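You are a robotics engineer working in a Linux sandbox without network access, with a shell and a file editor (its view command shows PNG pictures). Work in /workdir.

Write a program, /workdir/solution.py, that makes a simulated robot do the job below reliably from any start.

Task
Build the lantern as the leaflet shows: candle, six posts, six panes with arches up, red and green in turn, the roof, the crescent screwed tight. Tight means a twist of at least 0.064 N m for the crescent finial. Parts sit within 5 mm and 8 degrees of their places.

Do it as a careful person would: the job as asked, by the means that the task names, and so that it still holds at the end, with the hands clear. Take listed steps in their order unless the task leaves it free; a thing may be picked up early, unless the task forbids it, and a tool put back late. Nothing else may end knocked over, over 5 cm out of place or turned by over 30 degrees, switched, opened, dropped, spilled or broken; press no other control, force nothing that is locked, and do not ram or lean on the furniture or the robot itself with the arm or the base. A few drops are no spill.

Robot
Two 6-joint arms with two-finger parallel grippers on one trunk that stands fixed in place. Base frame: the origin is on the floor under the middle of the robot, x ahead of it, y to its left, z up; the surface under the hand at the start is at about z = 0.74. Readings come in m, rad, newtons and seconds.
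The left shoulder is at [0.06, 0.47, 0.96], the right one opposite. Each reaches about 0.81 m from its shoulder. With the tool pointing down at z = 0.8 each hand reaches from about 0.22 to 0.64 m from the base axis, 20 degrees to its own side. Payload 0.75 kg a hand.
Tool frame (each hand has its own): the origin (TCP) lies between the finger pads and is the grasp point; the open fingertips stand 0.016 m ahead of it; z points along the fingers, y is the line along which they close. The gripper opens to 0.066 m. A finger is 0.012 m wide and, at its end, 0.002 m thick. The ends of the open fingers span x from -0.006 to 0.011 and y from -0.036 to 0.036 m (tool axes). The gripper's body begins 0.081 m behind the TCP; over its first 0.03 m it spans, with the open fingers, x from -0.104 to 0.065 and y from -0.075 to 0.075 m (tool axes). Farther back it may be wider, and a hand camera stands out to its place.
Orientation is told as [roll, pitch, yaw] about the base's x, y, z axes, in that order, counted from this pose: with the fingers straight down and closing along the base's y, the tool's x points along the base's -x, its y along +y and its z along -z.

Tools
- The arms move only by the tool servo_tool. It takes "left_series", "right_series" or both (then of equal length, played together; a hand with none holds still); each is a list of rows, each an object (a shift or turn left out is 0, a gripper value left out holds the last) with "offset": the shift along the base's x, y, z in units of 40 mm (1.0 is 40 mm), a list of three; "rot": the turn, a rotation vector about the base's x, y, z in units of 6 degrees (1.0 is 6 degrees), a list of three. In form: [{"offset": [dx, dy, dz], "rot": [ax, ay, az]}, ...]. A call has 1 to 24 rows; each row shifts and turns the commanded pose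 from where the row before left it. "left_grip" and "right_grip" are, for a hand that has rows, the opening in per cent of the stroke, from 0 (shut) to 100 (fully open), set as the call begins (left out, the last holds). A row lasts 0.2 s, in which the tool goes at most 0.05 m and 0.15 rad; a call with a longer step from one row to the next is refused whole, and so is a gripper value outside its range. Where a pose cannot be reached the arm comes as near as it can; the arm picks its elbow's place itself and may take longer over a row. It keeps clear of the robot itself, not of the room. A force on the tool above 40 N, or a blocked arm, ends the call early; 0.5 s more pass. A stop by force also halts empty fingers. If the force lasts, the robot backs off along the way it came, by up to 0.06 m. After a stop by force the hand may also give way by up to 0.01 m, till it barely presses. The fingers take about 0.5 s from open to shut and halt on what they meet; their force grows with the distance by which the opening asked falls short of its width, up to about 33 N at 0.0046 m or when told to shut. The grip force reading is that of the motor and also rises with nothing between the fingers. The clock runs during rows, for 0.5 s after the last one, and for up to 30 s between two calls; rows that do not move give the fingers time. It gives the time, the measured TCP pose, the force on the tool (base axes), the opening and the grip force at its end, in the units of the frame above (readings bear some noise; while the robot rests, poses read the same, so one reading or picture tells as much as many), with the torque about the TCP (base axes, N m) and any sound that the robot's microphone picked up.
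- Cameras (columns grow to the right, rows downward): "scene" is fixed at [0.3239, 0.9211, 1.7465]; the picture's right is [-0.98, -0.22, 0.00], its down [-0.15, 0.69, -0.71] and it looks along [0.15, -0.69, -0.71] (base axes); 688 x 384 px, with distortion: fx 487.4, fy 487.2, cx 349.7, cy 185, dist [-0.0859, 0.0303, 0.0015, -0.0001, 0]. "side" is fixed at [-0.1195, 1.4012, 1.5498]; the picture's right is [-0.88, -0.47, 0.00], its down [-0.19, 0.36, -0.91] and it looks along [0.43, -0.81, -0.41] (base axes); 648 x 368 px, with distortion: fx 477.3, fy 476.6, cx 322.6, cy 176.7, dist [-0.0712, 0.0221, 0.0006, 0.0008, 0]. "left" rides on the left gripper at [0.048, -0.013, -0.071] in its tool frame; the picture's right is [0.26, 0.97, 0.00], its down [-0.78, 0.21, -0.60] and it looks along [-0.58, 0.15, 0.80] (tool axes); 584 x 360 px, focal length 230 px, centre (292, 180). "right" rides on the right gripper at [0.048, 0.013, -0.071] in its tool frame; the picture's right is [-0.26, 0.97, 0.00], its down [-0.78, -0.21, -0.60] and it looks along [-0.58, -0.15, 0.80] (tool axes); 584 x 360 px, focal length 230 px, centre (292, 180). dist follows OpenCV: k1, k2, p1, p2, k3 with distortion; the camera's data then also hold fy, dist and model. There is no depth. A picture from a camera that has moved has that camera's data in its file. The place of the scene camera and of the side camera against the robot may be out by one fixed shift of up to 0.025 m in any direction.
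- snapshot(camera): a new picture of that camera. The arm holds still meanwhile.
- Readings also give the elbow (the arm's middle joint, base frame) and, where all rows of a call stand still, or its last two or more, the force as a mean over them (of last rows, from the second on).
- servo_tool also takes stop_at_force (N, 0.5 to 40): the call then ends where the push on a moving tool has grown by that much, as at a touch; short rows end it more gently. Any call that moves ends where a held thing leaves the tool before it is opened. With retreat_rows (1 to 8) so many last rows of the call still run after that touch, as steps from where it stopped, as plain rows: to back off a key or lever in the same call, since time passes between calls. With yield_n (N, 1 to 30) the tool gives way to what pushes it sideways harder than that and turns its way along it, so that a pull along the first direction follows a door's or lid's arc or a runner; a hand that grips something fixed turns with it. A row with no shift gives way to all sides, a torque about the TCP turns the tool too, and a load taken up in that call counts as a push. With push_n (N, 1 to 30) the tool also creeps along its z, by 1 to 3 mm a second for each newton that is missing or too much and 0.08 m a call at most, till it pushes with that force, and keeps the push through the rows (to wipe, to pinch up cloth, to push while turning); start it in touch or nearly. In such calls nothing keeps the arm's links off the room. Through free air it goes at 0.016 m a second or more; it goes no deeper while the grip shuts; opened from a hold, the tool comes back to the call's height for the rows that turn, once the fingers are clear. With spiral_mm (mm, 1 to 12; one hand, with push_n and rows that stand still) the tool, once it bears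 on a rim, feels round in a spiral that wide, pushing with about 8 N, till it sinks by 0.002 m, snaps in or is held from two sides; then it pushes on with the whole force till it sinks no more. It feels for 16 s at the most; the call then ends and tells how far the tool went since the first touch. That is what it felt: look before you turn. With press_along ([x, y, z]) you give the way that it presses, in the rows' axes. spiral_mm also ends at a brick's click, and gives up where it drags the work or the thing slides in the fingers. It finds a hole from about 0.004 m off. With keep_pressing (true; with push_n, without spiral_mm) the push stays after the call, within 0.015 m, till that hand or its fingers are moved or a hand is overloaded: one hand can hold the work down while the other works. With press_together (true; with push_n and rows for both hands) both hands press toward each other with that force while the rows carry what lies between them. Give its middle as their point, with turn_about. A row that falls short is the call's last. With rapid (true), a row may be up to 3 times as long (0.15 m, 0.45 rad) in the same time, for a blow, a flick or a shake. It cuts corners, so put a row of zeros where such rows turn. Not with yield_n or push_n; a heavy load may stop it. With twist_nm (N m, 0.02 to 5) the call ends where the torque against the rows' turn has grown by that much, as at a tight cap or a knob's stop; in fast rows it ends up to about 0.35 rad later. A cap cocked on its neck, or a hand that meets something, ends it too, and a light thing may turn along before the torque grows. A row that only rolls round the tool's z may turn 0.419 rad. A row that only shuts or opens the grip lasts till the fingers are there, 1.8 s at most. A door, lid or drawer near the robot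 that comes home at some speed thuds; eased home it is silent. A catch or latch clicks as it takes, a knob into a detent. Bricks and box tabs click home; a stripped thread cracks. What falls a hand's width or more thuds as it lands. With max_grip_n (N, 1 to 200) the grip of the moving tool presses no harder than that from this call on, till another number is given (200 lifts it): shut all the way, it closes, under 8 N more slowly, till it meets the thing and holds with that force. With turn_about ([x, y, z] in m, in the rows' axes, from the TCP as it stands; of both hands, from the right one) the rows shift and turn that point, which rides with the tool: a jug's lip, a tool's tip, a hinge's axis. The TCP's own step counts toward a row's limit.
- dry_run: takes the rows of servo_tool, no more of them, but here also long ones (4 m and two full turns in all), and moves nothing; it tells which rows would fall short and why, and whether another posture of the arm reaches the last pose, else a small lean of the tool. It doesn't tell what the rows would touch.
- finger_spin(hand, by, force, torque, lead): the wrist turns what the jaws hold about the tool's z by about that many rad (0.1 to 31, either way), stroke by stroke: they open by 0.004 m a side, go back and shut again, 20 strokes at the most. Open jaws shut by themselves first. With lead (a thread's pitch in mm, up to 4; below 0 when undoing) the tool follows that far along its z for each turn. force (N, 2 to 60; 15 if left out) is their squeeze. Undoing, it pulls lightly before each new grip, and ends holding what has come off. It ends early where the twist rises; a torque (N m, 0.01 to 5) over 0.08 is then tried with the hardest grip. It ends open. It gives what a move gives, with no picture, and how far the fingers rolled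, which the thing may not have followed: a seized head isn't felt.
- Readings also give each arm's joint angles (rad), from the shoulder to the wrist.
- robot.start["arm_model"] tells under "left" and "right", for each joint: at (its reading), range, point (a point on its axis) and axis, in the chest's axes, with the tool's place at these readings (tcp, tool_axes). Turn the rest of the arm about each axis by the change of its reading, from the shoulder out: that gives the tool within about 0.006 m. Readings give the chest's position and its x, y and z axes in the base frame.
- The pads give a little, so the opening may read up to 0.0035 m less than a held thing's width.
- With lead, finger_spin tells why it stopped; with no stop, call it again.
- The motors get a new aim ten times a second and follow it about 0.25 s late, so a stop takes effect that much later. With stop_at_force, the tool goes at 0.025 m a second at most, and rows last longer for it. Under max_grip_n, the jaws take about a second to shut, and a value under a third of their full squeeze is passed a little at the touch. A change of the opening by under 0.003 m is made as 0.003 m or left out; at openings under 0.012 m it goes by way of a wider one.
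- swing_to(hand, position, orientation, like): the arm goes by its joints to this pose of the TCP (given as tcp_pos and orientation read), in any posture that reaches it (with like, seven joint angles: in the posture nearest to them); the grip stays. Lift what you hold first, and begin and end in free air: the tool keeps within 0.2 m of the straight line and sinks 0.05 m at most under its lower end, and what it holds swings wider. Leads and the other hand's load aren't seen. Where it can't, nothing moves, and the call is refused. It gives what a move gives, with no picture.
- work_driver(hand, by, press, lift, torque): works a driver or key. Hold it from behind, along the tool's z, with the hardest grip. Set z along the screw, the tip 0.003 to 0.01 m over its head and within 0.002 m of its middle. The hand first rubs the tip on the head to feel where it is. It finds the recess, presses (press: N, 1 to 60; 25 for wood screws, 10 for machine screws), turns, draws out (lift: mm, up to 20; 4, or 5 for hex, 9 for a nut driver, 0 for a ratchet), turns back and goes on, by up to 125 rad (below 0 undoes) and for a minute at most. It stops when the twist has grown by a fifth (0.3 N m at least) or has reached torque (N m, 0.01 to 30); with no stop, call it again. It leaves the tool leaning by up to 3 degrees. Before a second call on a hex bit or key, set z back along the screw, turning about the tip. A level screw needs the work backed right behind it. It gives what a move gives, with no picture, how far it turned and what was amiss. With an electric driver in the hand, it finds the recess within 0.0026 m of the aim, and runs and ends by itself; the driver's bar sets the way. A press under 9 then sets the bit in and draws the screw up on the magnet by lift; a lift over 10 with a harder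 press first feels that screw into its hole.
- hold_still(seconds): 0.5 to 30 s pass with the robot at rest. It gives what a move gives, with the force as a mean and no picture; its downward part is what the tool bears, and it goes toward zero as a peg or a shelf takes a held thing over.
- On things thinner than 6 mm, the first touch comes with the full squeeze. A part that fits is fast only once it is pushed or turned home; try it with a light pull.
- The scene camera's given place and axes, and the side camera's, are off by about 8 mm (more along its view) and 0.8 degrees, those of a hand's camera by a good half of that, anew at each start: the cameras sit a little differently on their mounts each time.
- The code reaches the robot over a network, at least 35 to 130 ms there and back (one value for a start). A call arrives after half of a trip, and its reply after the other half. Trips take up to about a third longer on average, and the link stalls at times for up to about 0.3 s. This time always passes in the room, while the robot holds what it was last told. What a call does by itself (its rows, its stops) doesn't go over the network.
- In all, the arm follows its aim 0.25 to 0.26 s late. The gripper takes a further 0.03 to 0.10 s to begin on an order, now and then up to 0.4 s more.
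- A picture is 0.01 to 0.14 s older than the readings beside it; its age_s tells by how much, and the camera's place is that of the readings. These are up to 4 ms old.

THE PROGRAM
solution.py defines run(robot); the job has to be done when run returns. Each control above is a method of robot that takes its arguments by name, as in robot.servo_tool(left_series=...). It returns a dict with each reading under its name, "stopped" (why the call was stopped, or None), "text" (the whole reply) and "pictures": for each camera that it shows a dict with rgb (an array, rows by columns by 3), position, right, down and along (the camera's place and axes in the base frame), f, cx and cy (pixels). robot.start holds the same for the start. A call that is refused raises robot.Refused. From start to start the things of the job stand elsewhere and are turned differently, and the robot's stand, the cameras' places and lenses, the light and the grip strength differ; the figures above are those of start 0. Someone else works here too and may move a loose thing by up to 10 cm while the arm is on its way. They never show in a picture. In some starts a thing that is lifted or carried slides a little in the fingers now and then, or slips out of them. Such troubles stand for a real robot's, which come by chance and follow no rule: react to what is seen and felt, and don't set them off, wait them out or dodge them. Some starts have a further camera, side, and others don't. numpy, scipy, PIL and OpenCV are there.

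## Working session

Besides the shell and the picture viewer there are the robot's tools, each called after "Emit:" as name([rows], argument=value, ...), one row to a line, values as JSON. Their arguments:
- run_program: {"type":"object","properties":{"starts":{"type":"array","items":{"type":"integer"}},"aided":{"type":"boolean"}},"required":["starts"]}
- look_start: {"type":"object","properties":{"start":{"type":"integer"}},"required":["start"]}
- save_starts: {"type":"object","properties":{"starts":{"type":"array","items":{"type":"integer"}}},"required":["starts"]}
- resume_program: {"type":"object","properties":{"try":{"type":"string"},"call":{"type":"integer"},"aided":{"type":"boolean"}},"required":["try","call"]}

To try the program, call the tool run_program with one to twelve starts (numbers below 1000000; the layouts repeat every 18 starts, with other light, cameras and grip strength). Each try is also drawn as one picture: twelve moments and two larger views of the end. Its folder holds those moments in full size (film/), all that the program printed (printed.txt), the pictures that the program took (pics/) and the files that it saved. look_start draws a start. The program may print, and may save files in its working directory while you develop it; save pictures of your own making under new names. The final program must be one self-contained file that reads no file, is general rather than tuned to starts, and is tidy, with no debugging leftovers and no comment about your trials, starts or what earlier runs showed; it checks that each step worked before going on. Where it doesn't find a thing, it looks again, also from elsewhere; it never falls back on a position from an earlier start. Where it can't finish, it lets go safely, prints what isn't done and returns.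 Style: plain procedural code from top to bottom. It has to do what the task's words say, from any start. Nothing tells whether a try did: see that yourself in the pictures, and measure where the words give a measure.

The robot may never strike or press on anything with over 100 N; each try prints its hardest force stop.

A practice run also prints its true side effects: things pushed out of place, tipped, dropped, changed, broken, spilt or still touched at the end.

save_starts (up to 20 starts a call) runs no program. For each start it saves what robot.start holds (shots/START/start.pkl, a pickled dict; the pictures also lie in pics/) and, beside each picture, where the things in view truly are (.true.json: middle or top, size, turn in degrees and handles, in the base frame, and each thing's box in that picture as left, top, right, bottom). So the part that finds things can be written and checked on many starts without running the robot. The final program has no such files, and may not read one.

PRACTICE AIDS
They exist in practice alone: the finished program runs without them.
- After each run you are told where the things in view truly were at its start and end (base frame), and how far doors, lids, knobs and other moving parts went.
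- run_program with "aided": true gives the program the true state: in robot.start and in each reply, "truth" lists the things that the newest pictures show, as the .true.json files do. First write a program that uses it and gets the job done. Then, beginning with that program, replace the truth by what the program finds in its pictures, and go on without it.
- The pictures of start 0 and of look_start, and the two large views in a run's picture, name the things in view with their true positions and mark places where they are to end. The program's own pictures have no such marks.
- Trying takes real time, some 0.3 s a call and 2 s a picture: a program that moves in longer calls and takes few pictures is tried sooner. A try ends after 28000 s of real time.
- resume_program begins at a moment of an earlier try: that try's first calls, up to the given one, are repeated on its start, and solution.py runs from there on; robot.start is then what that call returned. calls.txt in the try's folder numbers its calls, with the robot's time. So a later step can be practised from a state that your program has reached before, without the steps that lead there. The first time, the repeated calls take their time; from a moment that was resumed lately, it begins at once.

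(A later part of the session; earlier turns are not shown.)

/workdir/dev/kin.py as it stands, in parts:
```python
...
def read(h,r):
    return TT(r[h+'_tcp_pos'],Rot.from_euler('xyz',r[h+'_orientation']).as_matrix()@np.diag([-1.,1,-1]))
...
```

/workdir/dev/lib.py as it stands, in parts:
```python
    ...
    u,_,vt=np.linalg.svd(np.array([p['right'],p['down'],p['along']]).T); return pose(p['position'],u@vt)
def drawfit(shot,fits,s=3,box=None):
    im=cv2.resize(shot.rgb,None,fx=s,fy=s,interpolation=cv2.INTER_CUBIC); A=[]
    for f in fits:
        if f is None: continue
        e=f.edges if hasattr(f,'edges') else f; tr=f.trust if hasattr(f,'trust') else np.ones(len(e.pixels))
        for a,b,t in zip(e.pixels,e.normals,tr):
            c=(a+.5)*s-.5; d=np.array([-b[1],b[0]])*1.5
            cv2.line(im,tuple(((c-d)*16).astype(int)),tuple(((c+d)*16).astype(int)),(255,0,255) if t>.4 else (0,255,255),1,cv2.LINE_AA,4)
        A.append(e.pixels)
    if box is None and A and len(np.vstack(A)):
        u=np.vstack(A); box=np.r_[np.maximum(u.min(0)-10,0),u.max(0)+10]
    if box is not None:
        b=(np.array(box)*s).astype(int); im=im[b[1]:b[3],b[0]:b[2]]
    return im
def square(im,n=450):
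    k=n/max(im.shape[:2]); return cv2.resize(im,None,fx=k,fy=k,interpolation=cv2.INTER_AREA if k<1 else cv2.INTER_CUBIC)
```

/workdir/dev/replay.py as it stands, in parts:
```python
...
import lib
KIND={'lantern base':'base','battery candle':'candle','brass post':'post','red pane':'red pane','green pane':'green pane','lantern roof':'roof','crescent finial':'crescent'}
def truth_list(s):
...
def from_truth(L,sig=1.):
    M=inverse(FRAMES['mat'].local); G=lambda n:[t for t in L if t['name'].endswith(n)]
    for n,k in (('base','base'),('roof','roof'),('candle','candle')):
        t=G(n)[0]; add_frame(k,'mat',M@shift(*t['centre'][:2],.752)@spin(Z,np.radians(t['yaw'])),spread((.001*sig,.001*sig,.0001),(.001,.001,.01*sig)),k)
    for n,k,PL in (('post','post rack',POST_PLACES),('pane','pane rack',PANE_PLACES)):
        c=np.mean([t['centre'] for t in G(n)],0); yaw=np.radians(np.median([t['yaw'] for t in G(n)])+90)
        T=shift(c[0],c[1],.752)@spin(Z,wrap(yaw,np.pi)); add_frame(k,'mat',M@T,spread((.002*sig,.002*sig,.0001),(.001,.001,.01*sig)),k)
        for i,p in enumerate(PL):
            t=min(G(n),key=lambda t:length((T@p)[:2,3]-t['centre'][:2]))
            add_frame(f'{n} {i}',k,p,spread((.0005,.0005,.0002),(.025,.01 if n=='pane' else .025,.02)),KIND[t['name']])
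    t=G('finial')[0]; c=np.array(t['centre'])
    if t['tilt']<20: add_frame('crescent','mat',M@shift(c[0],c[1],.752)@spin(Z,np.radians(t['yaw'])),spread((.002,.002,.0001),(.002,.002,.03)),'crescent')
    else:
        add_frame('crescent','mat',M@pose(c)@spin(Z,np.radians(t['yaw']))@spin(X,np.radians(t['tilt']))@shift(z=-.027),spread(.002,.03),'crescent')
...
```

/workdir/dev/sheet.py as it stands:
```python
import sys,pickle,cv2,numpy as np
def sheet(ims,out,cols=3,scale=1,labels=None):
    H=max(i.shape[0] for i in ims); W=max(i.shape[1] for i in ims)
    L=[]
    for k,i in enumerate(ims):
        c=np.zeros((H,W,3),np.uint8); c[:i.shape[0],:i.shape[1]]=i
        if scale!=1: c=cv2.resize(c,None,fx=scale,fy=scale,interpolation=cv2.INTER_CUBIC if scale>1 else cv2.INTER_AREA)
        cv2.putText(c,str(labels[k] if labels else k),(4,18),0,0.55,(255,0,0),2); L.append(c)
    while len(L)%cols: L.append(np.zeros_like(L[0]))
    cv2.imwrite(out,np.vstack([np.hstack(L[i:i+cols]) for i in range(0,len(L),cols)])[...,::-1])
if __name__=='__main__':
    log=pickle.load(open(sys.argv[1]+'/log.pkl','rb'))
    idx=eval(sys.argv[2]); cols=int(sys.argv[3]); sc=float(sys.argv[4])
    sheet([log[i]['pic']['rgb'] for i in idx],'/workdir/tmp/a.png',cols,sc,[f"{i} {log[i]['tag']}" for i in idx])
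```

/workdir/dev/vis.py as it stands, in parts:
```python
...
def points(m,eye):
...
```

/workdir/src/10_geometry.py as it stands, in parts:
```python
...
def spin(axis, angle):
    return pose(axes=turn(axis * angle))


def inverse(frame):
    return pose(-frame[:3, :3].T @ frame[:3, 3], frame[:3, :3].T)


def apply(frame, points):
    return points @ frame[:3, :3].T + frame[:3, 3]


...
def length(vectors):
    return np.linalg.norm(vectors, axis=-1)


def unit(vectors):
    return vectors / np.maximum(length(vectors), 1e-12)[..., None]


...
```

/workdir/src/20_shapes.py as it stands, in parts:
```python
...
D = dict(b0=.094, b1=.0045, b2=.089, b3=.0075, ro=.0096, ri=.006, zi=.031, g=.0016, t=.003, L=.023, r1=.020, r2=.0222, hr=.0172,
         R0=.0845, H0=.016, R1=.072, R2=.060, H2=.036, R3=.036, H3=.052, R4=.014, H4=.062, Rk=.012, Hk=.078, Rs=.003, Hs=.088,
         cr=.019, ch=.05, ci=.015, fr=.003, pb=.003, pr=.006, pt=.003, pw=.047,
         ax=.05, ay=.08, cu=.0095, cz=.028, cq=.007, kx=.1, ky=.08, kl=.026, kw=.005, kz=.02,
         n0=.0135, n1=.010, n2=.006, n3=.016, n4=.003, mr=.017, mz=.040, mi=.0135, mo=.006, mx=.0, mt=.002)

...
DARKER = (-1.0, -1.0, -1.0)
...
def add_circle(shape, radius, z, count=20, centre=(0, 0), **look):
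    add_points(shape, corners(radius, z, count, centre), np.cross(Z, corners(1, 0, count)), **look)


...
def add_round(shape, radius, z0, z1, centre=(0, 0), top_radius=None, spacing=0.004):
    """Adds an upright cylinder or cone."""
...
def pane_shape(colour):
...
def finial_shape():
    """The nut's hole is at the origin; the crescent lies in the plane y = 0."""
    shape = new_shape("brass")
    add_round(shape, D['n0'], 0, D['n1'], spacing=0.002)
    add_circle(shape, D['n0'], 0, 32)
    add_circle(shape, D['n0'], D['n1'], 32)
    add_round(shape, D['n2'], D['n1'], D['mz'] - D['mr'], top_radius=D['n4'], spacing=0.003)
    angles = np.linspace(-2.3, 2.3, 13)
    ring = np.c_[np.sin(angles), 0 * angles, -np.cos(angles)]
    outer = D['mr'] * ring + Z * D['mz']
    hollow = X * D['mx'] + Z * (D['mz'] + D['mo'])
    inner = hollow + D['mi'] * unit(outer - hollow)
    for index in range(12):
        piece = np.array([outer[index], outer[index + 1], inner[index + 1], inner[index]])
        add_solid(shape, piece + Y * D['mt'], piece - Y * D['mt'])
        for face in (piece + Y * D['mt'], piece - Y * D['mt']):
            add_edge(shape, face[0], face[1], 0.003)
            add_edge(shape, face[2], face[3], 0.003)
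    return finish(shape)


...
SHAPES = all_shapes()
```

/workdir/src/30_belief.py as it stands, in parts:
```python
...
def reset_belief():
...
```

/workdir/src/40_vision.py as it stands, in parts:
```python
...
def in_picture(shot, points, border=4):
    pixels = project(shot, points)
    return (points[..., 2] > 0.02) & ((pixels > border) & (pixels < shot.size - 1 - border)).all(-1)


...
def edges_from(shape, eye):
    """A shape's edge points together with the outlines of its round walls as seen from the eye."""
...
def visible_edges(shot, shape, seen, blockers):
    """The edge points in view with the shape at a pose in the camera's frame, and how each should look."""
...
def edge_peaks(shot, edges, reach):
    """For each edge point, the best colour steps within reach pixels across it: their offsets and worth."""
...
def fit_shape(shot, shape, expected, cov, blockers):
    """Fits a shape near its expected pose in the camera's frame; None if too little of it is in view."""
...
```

View /workdir/tmp/a.png

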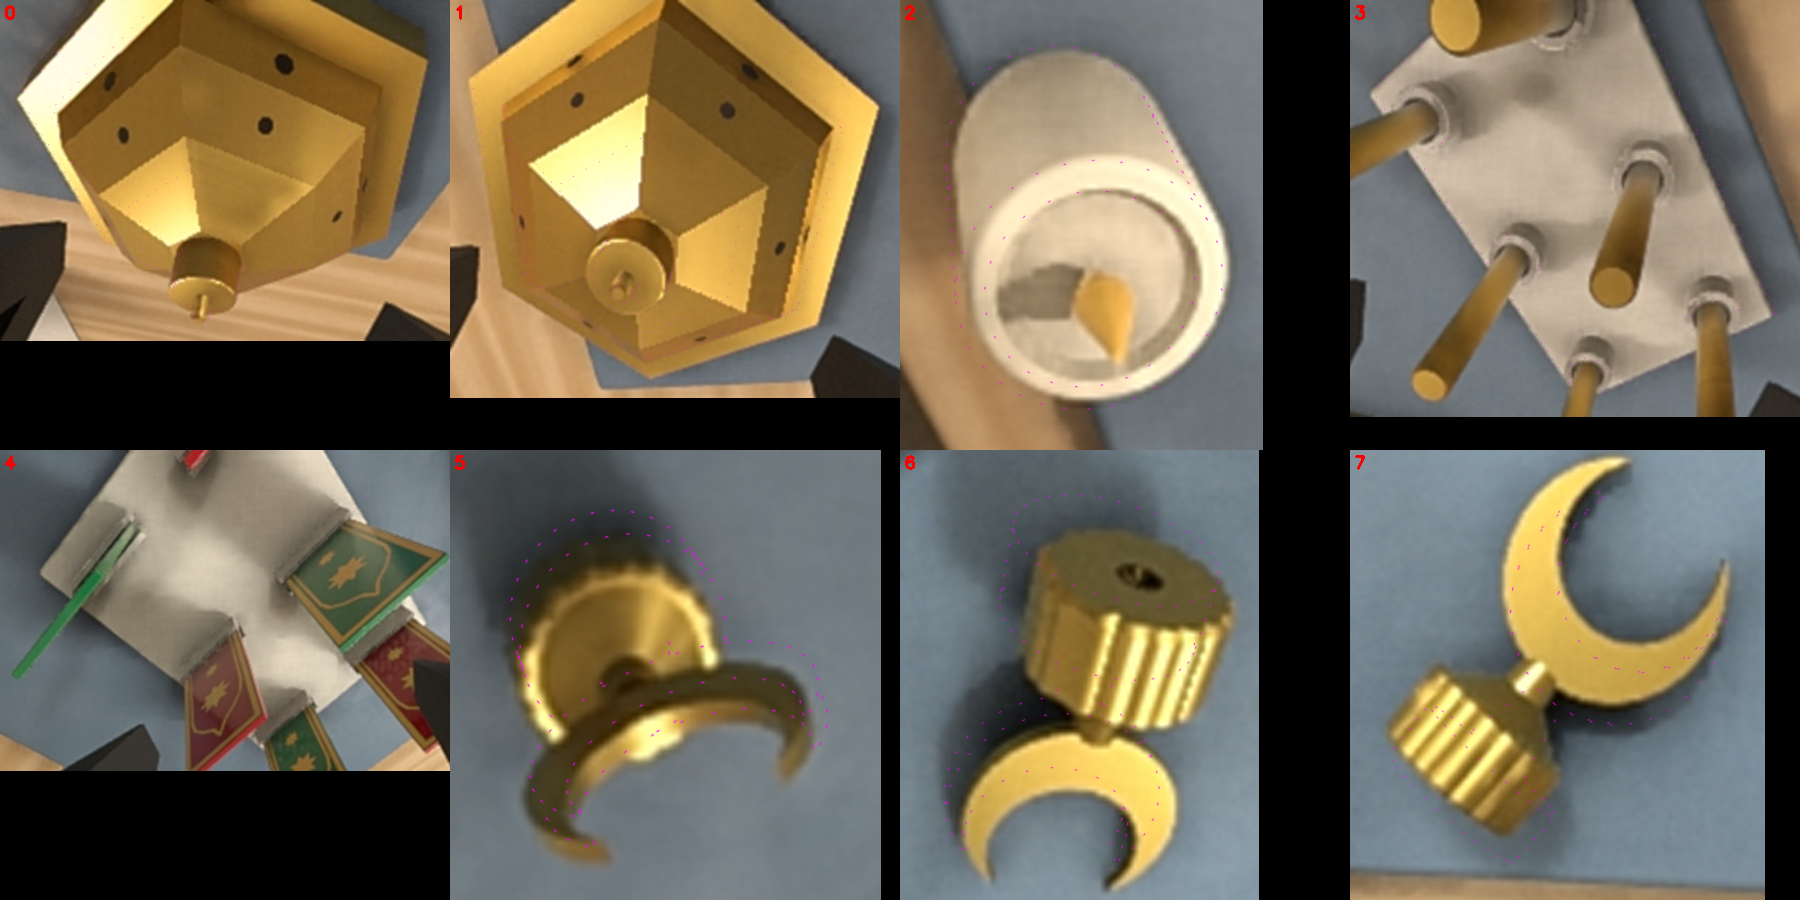

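```bash
cd /workdir; python3 - <<'E'
import re
s=open('dev/lib.py').read()
a=s.index('def drawfit'); b=s.index('def square')
s=s[:a]+'''def drawfit(shot,fits,n=450,box=None):
    E=[(f.edges,f.trust) if hasattr(f,'edges') else (f,np.ones(len(f.pixels))) for f in fits if f is not None]
    u=np.vstack([e.pixels for e,_ in E]+[np.zeros((0,2))])
    if box is None: box=np.r_[np.maximum(u.min(0)-8,0),np.minimum(u.max(0)+8,shot.size)] if len(u) else np.r_[0,0,shot.size]
    b=np.array(box).astype(int); im=shot.rgb[b[1]:b[3],b[0]:b[2]]; s=n/max(im.shape[:2]); im=cv2.resize(im,None,fx=s,fy=s,interpolation=cv2.INTER_CUBIC)
    for e,tr in E:
        for a,v,t in zip(e.pixels,e.normals,tr):
            c=(a-b[:2]+.5)*s-.5; d=np.array([-v[1],v[0]])*min(3,s*.7)
            cv2.line(im,tuple(((c-d)*16).astype(int)),tuple(((c+d)*16).astype(int)),(255,0,255) if t>.4 else (0,255,255),1,cv2.LINE_AA,4)
    return im
'''+s[b:]
open('dev/lib.py','w').write(s)
s=open('src/20_shapes.py').read()
a=s.index('    add_round(shape, D[\'n2\']'); b=s.index('    for index in range(12):')
s=s[:a]+'''    add_round(shape, D['n5'], D['n1'], D['n3'], top_radius=D['n4'], spacing=0.002)
    add_round(shape, D['n4'], D['n3'], D['mz'] - D['mr'], spacing=0.002)
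    centre, hollow = Z * D['mz'], X * D['mx'] + Z * (D['mz'] + D['mo'])
    apart = length(hollow - centre)
    horn = np.arccos((D['mi'] ** 2 - D['mr'] ** 2 - apart ** 2) / (2 * apart * D['mr'])) - 0.05
    angles = np.arctan2(-D['mx'], D['mo']) + np.linspace(-horn, horn, 13)
    outer = centre + D['mr'] * np.c_[np.sin(angles), 0 * angles, -np.cos(angles)]
    inner = hollow + D['mi'] * unit(outer - hollow)
'''+s[b:]
s=s.replace("n0=.0135, n1=.010, n2=.006, n3=.016, n4=.003, mr=.017, mz=.040, mi=.0135, mo=.006, mx=.0, mt=.002","n0=.0125, n1=.012, n5=.011, n3=.0165, n4=.003, mr=.017, mz=.038, mi=.0135, mo=.006, mx=.002, mt=.002, nh=.003")
s=s.replace("    add_circle(shape, D['n0'], 0, 32)\n","    add_circle(shape, D['n0'], 0, 32)\n    add_circle(shape, D['nh'], 0, 12, contrast=DARKER)\n")
open('src/20_shapes.py','w').write(s)
E
cat > dev/shapefit.py <<'E'
from replay import *
import lib
BUILD={'base':base_shape,'post':post_shape,'red pane':lambda:pane_shape('red'),'green pane':lambda:pane_shape('green'),'candle':candle_shape,'roof':roof_shape,'crescent':finial_shape,'post rack':post_rack_shape,'pane rack':pane_rack_shape}
def shapefit(items,free,its=6,reach=(5,4,3,3,3,3),blurs=(2,1.5,1,.8,.7,.7),grow=1):
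    """items: (shot,kind,T,C,B)"""
    nf=len(free)
    for it in range(its):
        kinds={k for _,k,*_ in items}; S0={k:BUILD[k]() for k in kinds}; S1={k:[] for k in kinds}
        for p in free:
            D[p]+=1e-7
            for k in kinds: S1[k].append(BUILD[k]())
            D[p]-=1e-7
        A=np.eye(nf)/.002**2; b=np.zeros(nf); fits=[]
        for shot,k,T,C,B in items:
            C=C*grow+FIT_FLOOR; f=fit_shape(shot,S0[k],T,C,B); fits.append(f)
            if f is None or f.quality<.3: continue
            e=visible_edges(shot,S0[k],f.seen,B); eye=inverse(f.seen)[:3,3]; r0=edges_from(S0[k],eye)[:,:3]
            idx=length(e.points[:,None]-r0[None]).argmin(1); Js=np.zeros((len(idx),nf))
            for j,s in enumerate(S1[k]):
                r1=edges_from(s,eye)[:,:3]
                if len(r1)==len(r0): Js[:,j]=((r1-r0)[idx]*e.slopes[:,:3]).sum(1)/1e-7
            pl,wo=edge_peaks(shot,e,reach[min(it,5)]); li=wo*np.exp(-.5*(pl/blurs[min(it,5)])**2); g=pl[np.arange(len(pl)),li.argmax(1)]; w=li.max(1)/(li.max(1)+.1)
            J=np.c_[Js,e.slopes]; H=J.T@(w[:,None]*J); v=J.T@(w*g); Pi=np.linalg.inv(C); H[nf:,nf:]+=Pi; v[nf:]-=Pi@f.step
            K=H[:nf,nf:]@np.linalg.inv(H[nf:,nf:]); A+=H[:nf,:nf]-K@H[nf:,:nf]; b+=v[:nf]-K@v[nf:]
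        x=np.linalg.solve(A,b) if nf else []
        for p,d in zip(free,x): D[p]+=1.3*d if it<its-1 else d
    print(', '.join(f'{p}={D[p]:.5f}' for p in free),'q',np.round(np.percentile([f.quality for f in fits if f],[10,50,90]),2),len(fits))
    return fits
def items_of(V,kinds,tags,maxd=.3):
    return [(v['shot'],)+t for v in V if v['tag'] in tags for n,t in v['th'].items() if t[0] in kinds and length(t[1][:3,3])<maxd and in_picture(v['shot'],apply(t[1],SHAPES[t[0]].centre))]
E
cat > dev/t12.py <<'E'
from shapefit import *
V=pickle.load(open('/workdir/tmp/V10.pkl','rb'))+pickle.load(open('/workdir/tmp/V5.pkl','rb'))
ims=[]
def go(kinds,tags,free,show,**k):
    it=items_of(V,kinds,tags,k.pop('maxd',.35)); F=shapefit(it,free.split(),**k)
    for i in show: ims.append(drawfit(it[i][0],[F[i]]))
go(['roof'],['roof'],'H0 R1 R2 H2 R3 H3 R4 H4 Rk Hk Rs Hs',[3,7],its=10)
go(['candle'],['candle'],'cr ch ci',[3,7])
go(['post rack'],['posts'],'ax ay cu cz',[3])
go(['pane rack'],['panes'],'kx ky kl kw kz',[9,3])
go(['red pane','green pane'],['panes'],'pb pt pw',[9],maxd=.25,its=3)
sheet(ims,'/workdir/tmp/a.png',4)
E
python3 dev/t12.py
```

```text
Traceback (most recent call last):
  File "/workdir/dev/t12.py", line 7, in <module>
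    go(['roof'],['roof'],'H0 R1 R2 H2 R3 H3 R4 H4 Rk Hk Rs Hs',[3,7],its=10)
    ~~^^^^^^^^^^^^^^^^^^^^^^^^^^^^^^^^^^^^^^^^^^^^^^^^^^^^^^^^^^^^^^^^^^^^^^
  File "/workdir/dev/t12.py", line 5, in go
    it=items_of(V,kinds,tags,k.pop('maxd',.35)); F=shapefit(it,free.split(),**k)
                                                   ~~~~~~~~^^^^^^^^^^^^^^^^^^^^^
  File "/workdir/dev/shapefit.py", line 15, in shapefit
    C=C*grow+FIT_FLOOR; f=fit_shape(shot,S0[k],T,C,B); fits.append(f)
                          ~~~~~~~~~^^^^^^^^^^^^^^^^^^
  File "/workdir/src/40_vision.py", line 155, in fit_shape
    step = search_step(slopes, places, worth, window, reach)
  File "/workdir/src/40_vision.py", line 131, in search_step
    jumps = BELIEF.random.normal(size=(400, len(strengths))) * width * BELIEF.random.uniform(0.2, 1, (400, 1))
            ^^^^^^^^^^^^^
AttributeError: 'types.SimpleNamespace' object has no attribute 'random'
```

View /workdir/tmp/a.png

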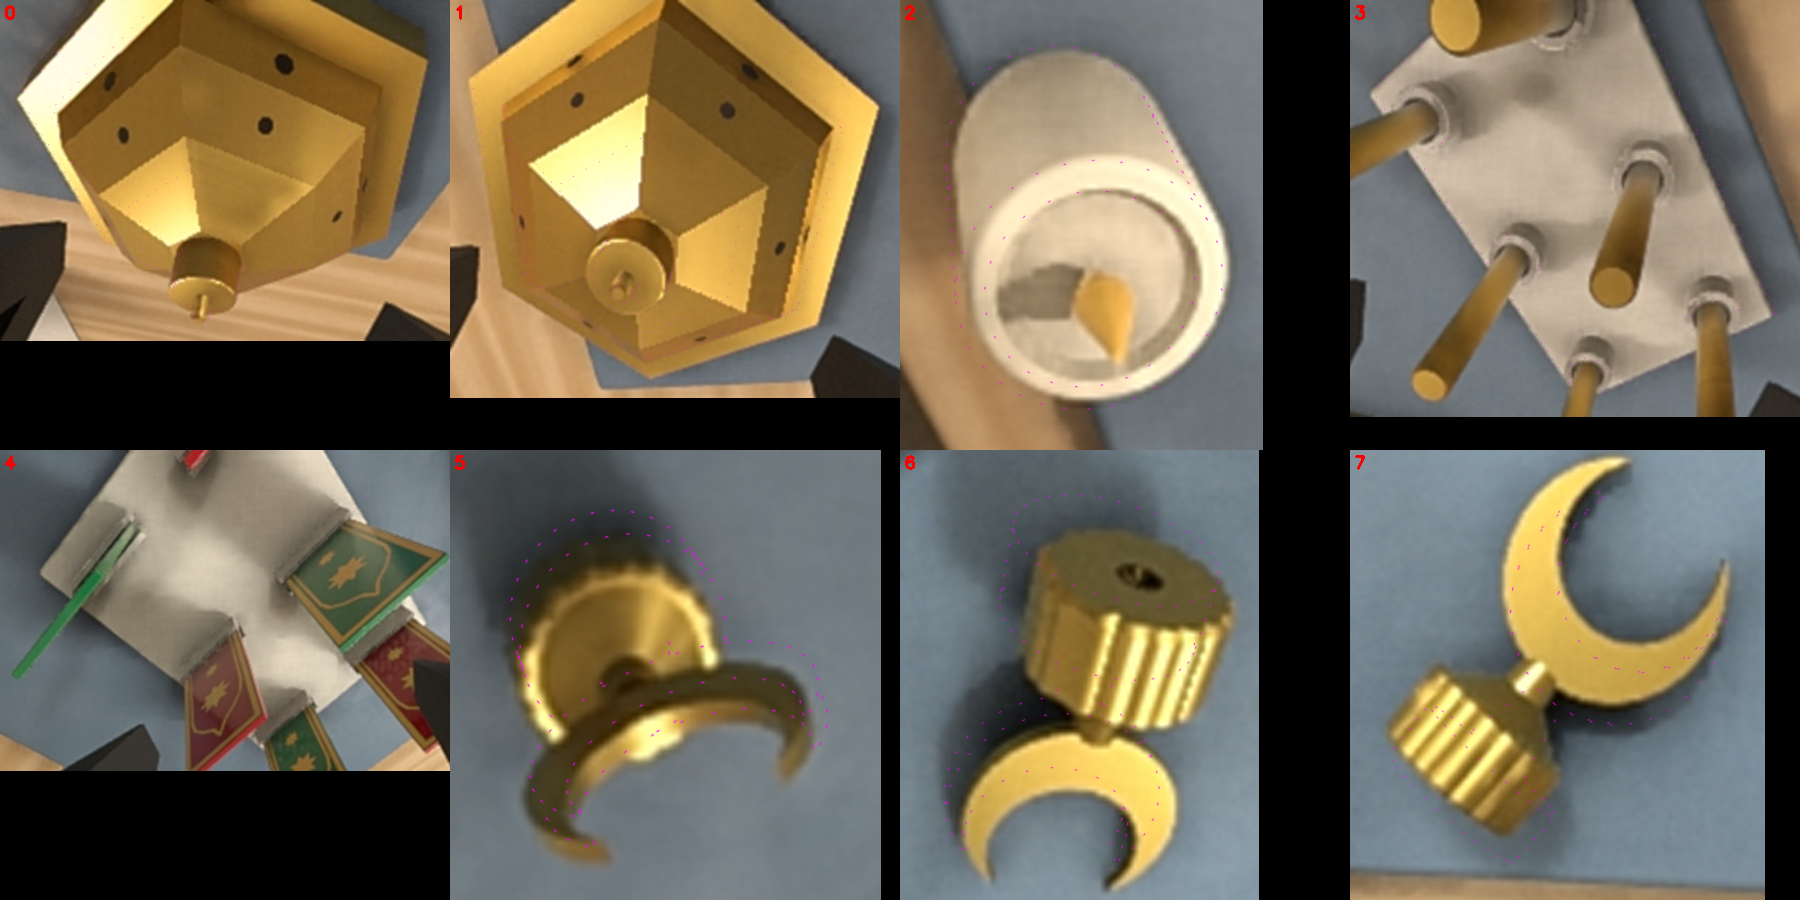

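```bash
cd /workdir; sed -i 's/^from shapefit import \*/from shapefit import *\nreset_belief()/' dev/t12.py; time python3 dev/t12.py
```

```text
H0=0.01640, R1=0.06975, R2=0.06402, H2=0.03245, R3=0.02889, H3=0.05802, R4=0.00607, H4=0.06046, Rk=0.01262, Hk=0.07785, Rs=0.00290, Hs=0.08734 q [0.64 0.67 0.69] 24
cr=0.01854, ch=0.05000, ci=0.01464 q [0.74 0.85 0.87] 20
ax=0.04975, ay=0.07975, cu=0.00742, cz=0.02688 q [0.76 0.82 0.88] 14
kx=0.09712, ky=0.07470, kl=0.02555, kw=0.00468, kz=0.01615 q [0.64 0.7  0.79] 17
pb=0.00345, pt=0.00279, pw=0.04572 q [0.69 0.8  0.83] 13
real	0m17.881s
user	0m27.731s
sys	0m1.177s
```

View /workdir/tmp/a.png

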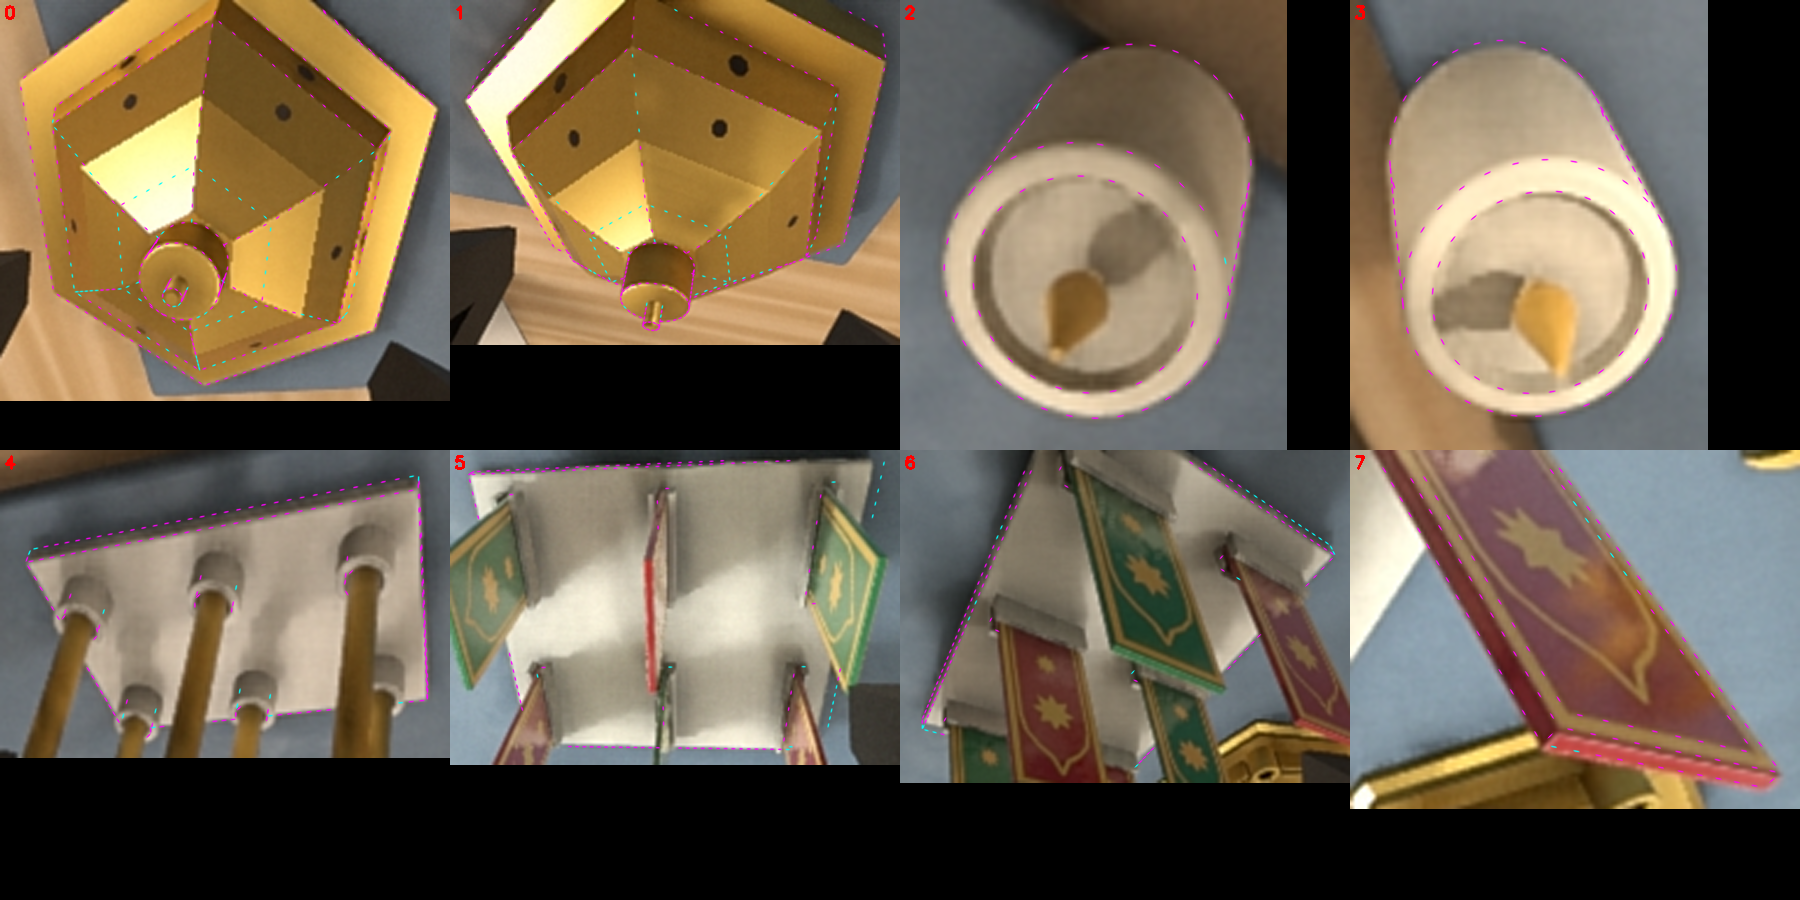

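```bash
cd /workdir; cat > dev/setd.py <<'E'
import sys,re
s=open('/workdir/src/20_shapes.py').read()
for kv in sys.argv[1].split(','):
    k,v=kv.strip().split('='); s,n=re.subn(r'(?<![\w\'])'+k+r'=[-.\d]+',f'{k}={v}',s,1); assert n==1,k
open('/workdir/src/20_shapes.py','w').write(s)
E
python3 dev/setd.py "H0=0.016, R1=0.070, R2=0.064, H2=0.0325, R3=0.046, H3=0.050, R4=0.014, H4=0.064, Rk=0.0126, Hk=0.078, Rs=0.003, Hs=0.088, cr=.0187, ci=.0146, cu=.010, cz=.026, kx=.095, ky=.075, kz=.022, pb=.004"
cat > dev/t12.py <<'E'
from shapefit import *
reset_belief()
V10=pickle.load(open('/workdir/tmp/V10.pkl','rb')); V5=pickle.load(open('/workdir/tmp/V5.pkl','rb')); V=V10+V5
ims=[]
def go(it,free,show,**k):
    F=shapefit(it,free.split(),**k)
    for i in show: ims.append(drawfit(it[i][0],[F[i]]))
    return F
go(items_of(V,['roof'],['roof'],.35),'H0 R1 R2 H2 R3 H3 R4 H4 Rk Hk',[3,7],its=8)
go([t[:4]+(t[4][:2],) for t in items_of(V,['pane rack'],['panes'],.35)],'kx ky kl kw kz',[9])
go(items_of(V,['red pane','green pane'],['panes'],.25),'pb',[],its=3)
it=[]
for W in (V10,V5):
    I=items_of(W,['crescent'],['fin']); best=max([np.eye(4),spin(Z,np.pi)],key=lambda F:sum(fit_shape(s,SHAPES[k],T@F,C*2+FIT_FLOOR,B).quality for s,k,T,C,B in I)); print(best[0,0])
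    it+=[(s,k,T@best,C,B) for s,k,T,C,B in I]
F=go(it,'n0 n1 n5 n3 n4 mr mz mi mo mx mt nh',[1,7,11,15,17],its=10,grow=2)
print(np.round([f.step*1e3 for f in F],1)[[1,3,7,11,13,17]])
sheet(ims,'/workdir/tmp/a.png',4)
E
python3 dev/t12.py
```

```text
H0=0.01644, R1=0.06974, R2=0.06402, H2=0.03222, R3=0.04609, H3=0.04850, R4=0.01634, H4=0.06055, Rk=0.01262, Hk=0.07791 q [0.7  0.74 0.76] 24
kx=0.09446, ky=0.07474, kl=0.02486, kw=0.00331, kz=0.02403 q [0.6  0.65 0.68] 17
pb=0.00365 q [0.68 0.81 0.82] 13
-1.0
-1.0
n0=0.01272, n1=0.01319, n5=0.01166, n3=0.01889, n4=0.00347, mr=0.01720, mz=0.03935, mi=0.01261, mo=0.00587, mx=0.00020, mt=0.00143, nh=0.00294 q [0.74 0.79 0.85] 20
[[-2.2 -2.4  0.4 -5.3  0.9  9.8]
 [-1.6 -1.7 -0.2 -1.1  0.9  7.5]
 [-1.9 -1.7 -0.  -1.   1.   9.9]
 [-2.8 -0.8  2.7 30.9 -7.5 -4.2]
 [-3.1 -1.   3.1 40.6  6.9  9.5]
 [-2.7 -1.9  2.6 13.9 -2.   1.1]]/workdir/dev/setd.py:4: DeprecationWarning: 'count' is passed as positional argument
  k,v=kv.strip().split('='); s,n=re.subn(r'(?<![\w\'])'+k+r'=[-.\d]+',f'{k}={v}',s,1); assert n==1,k
```

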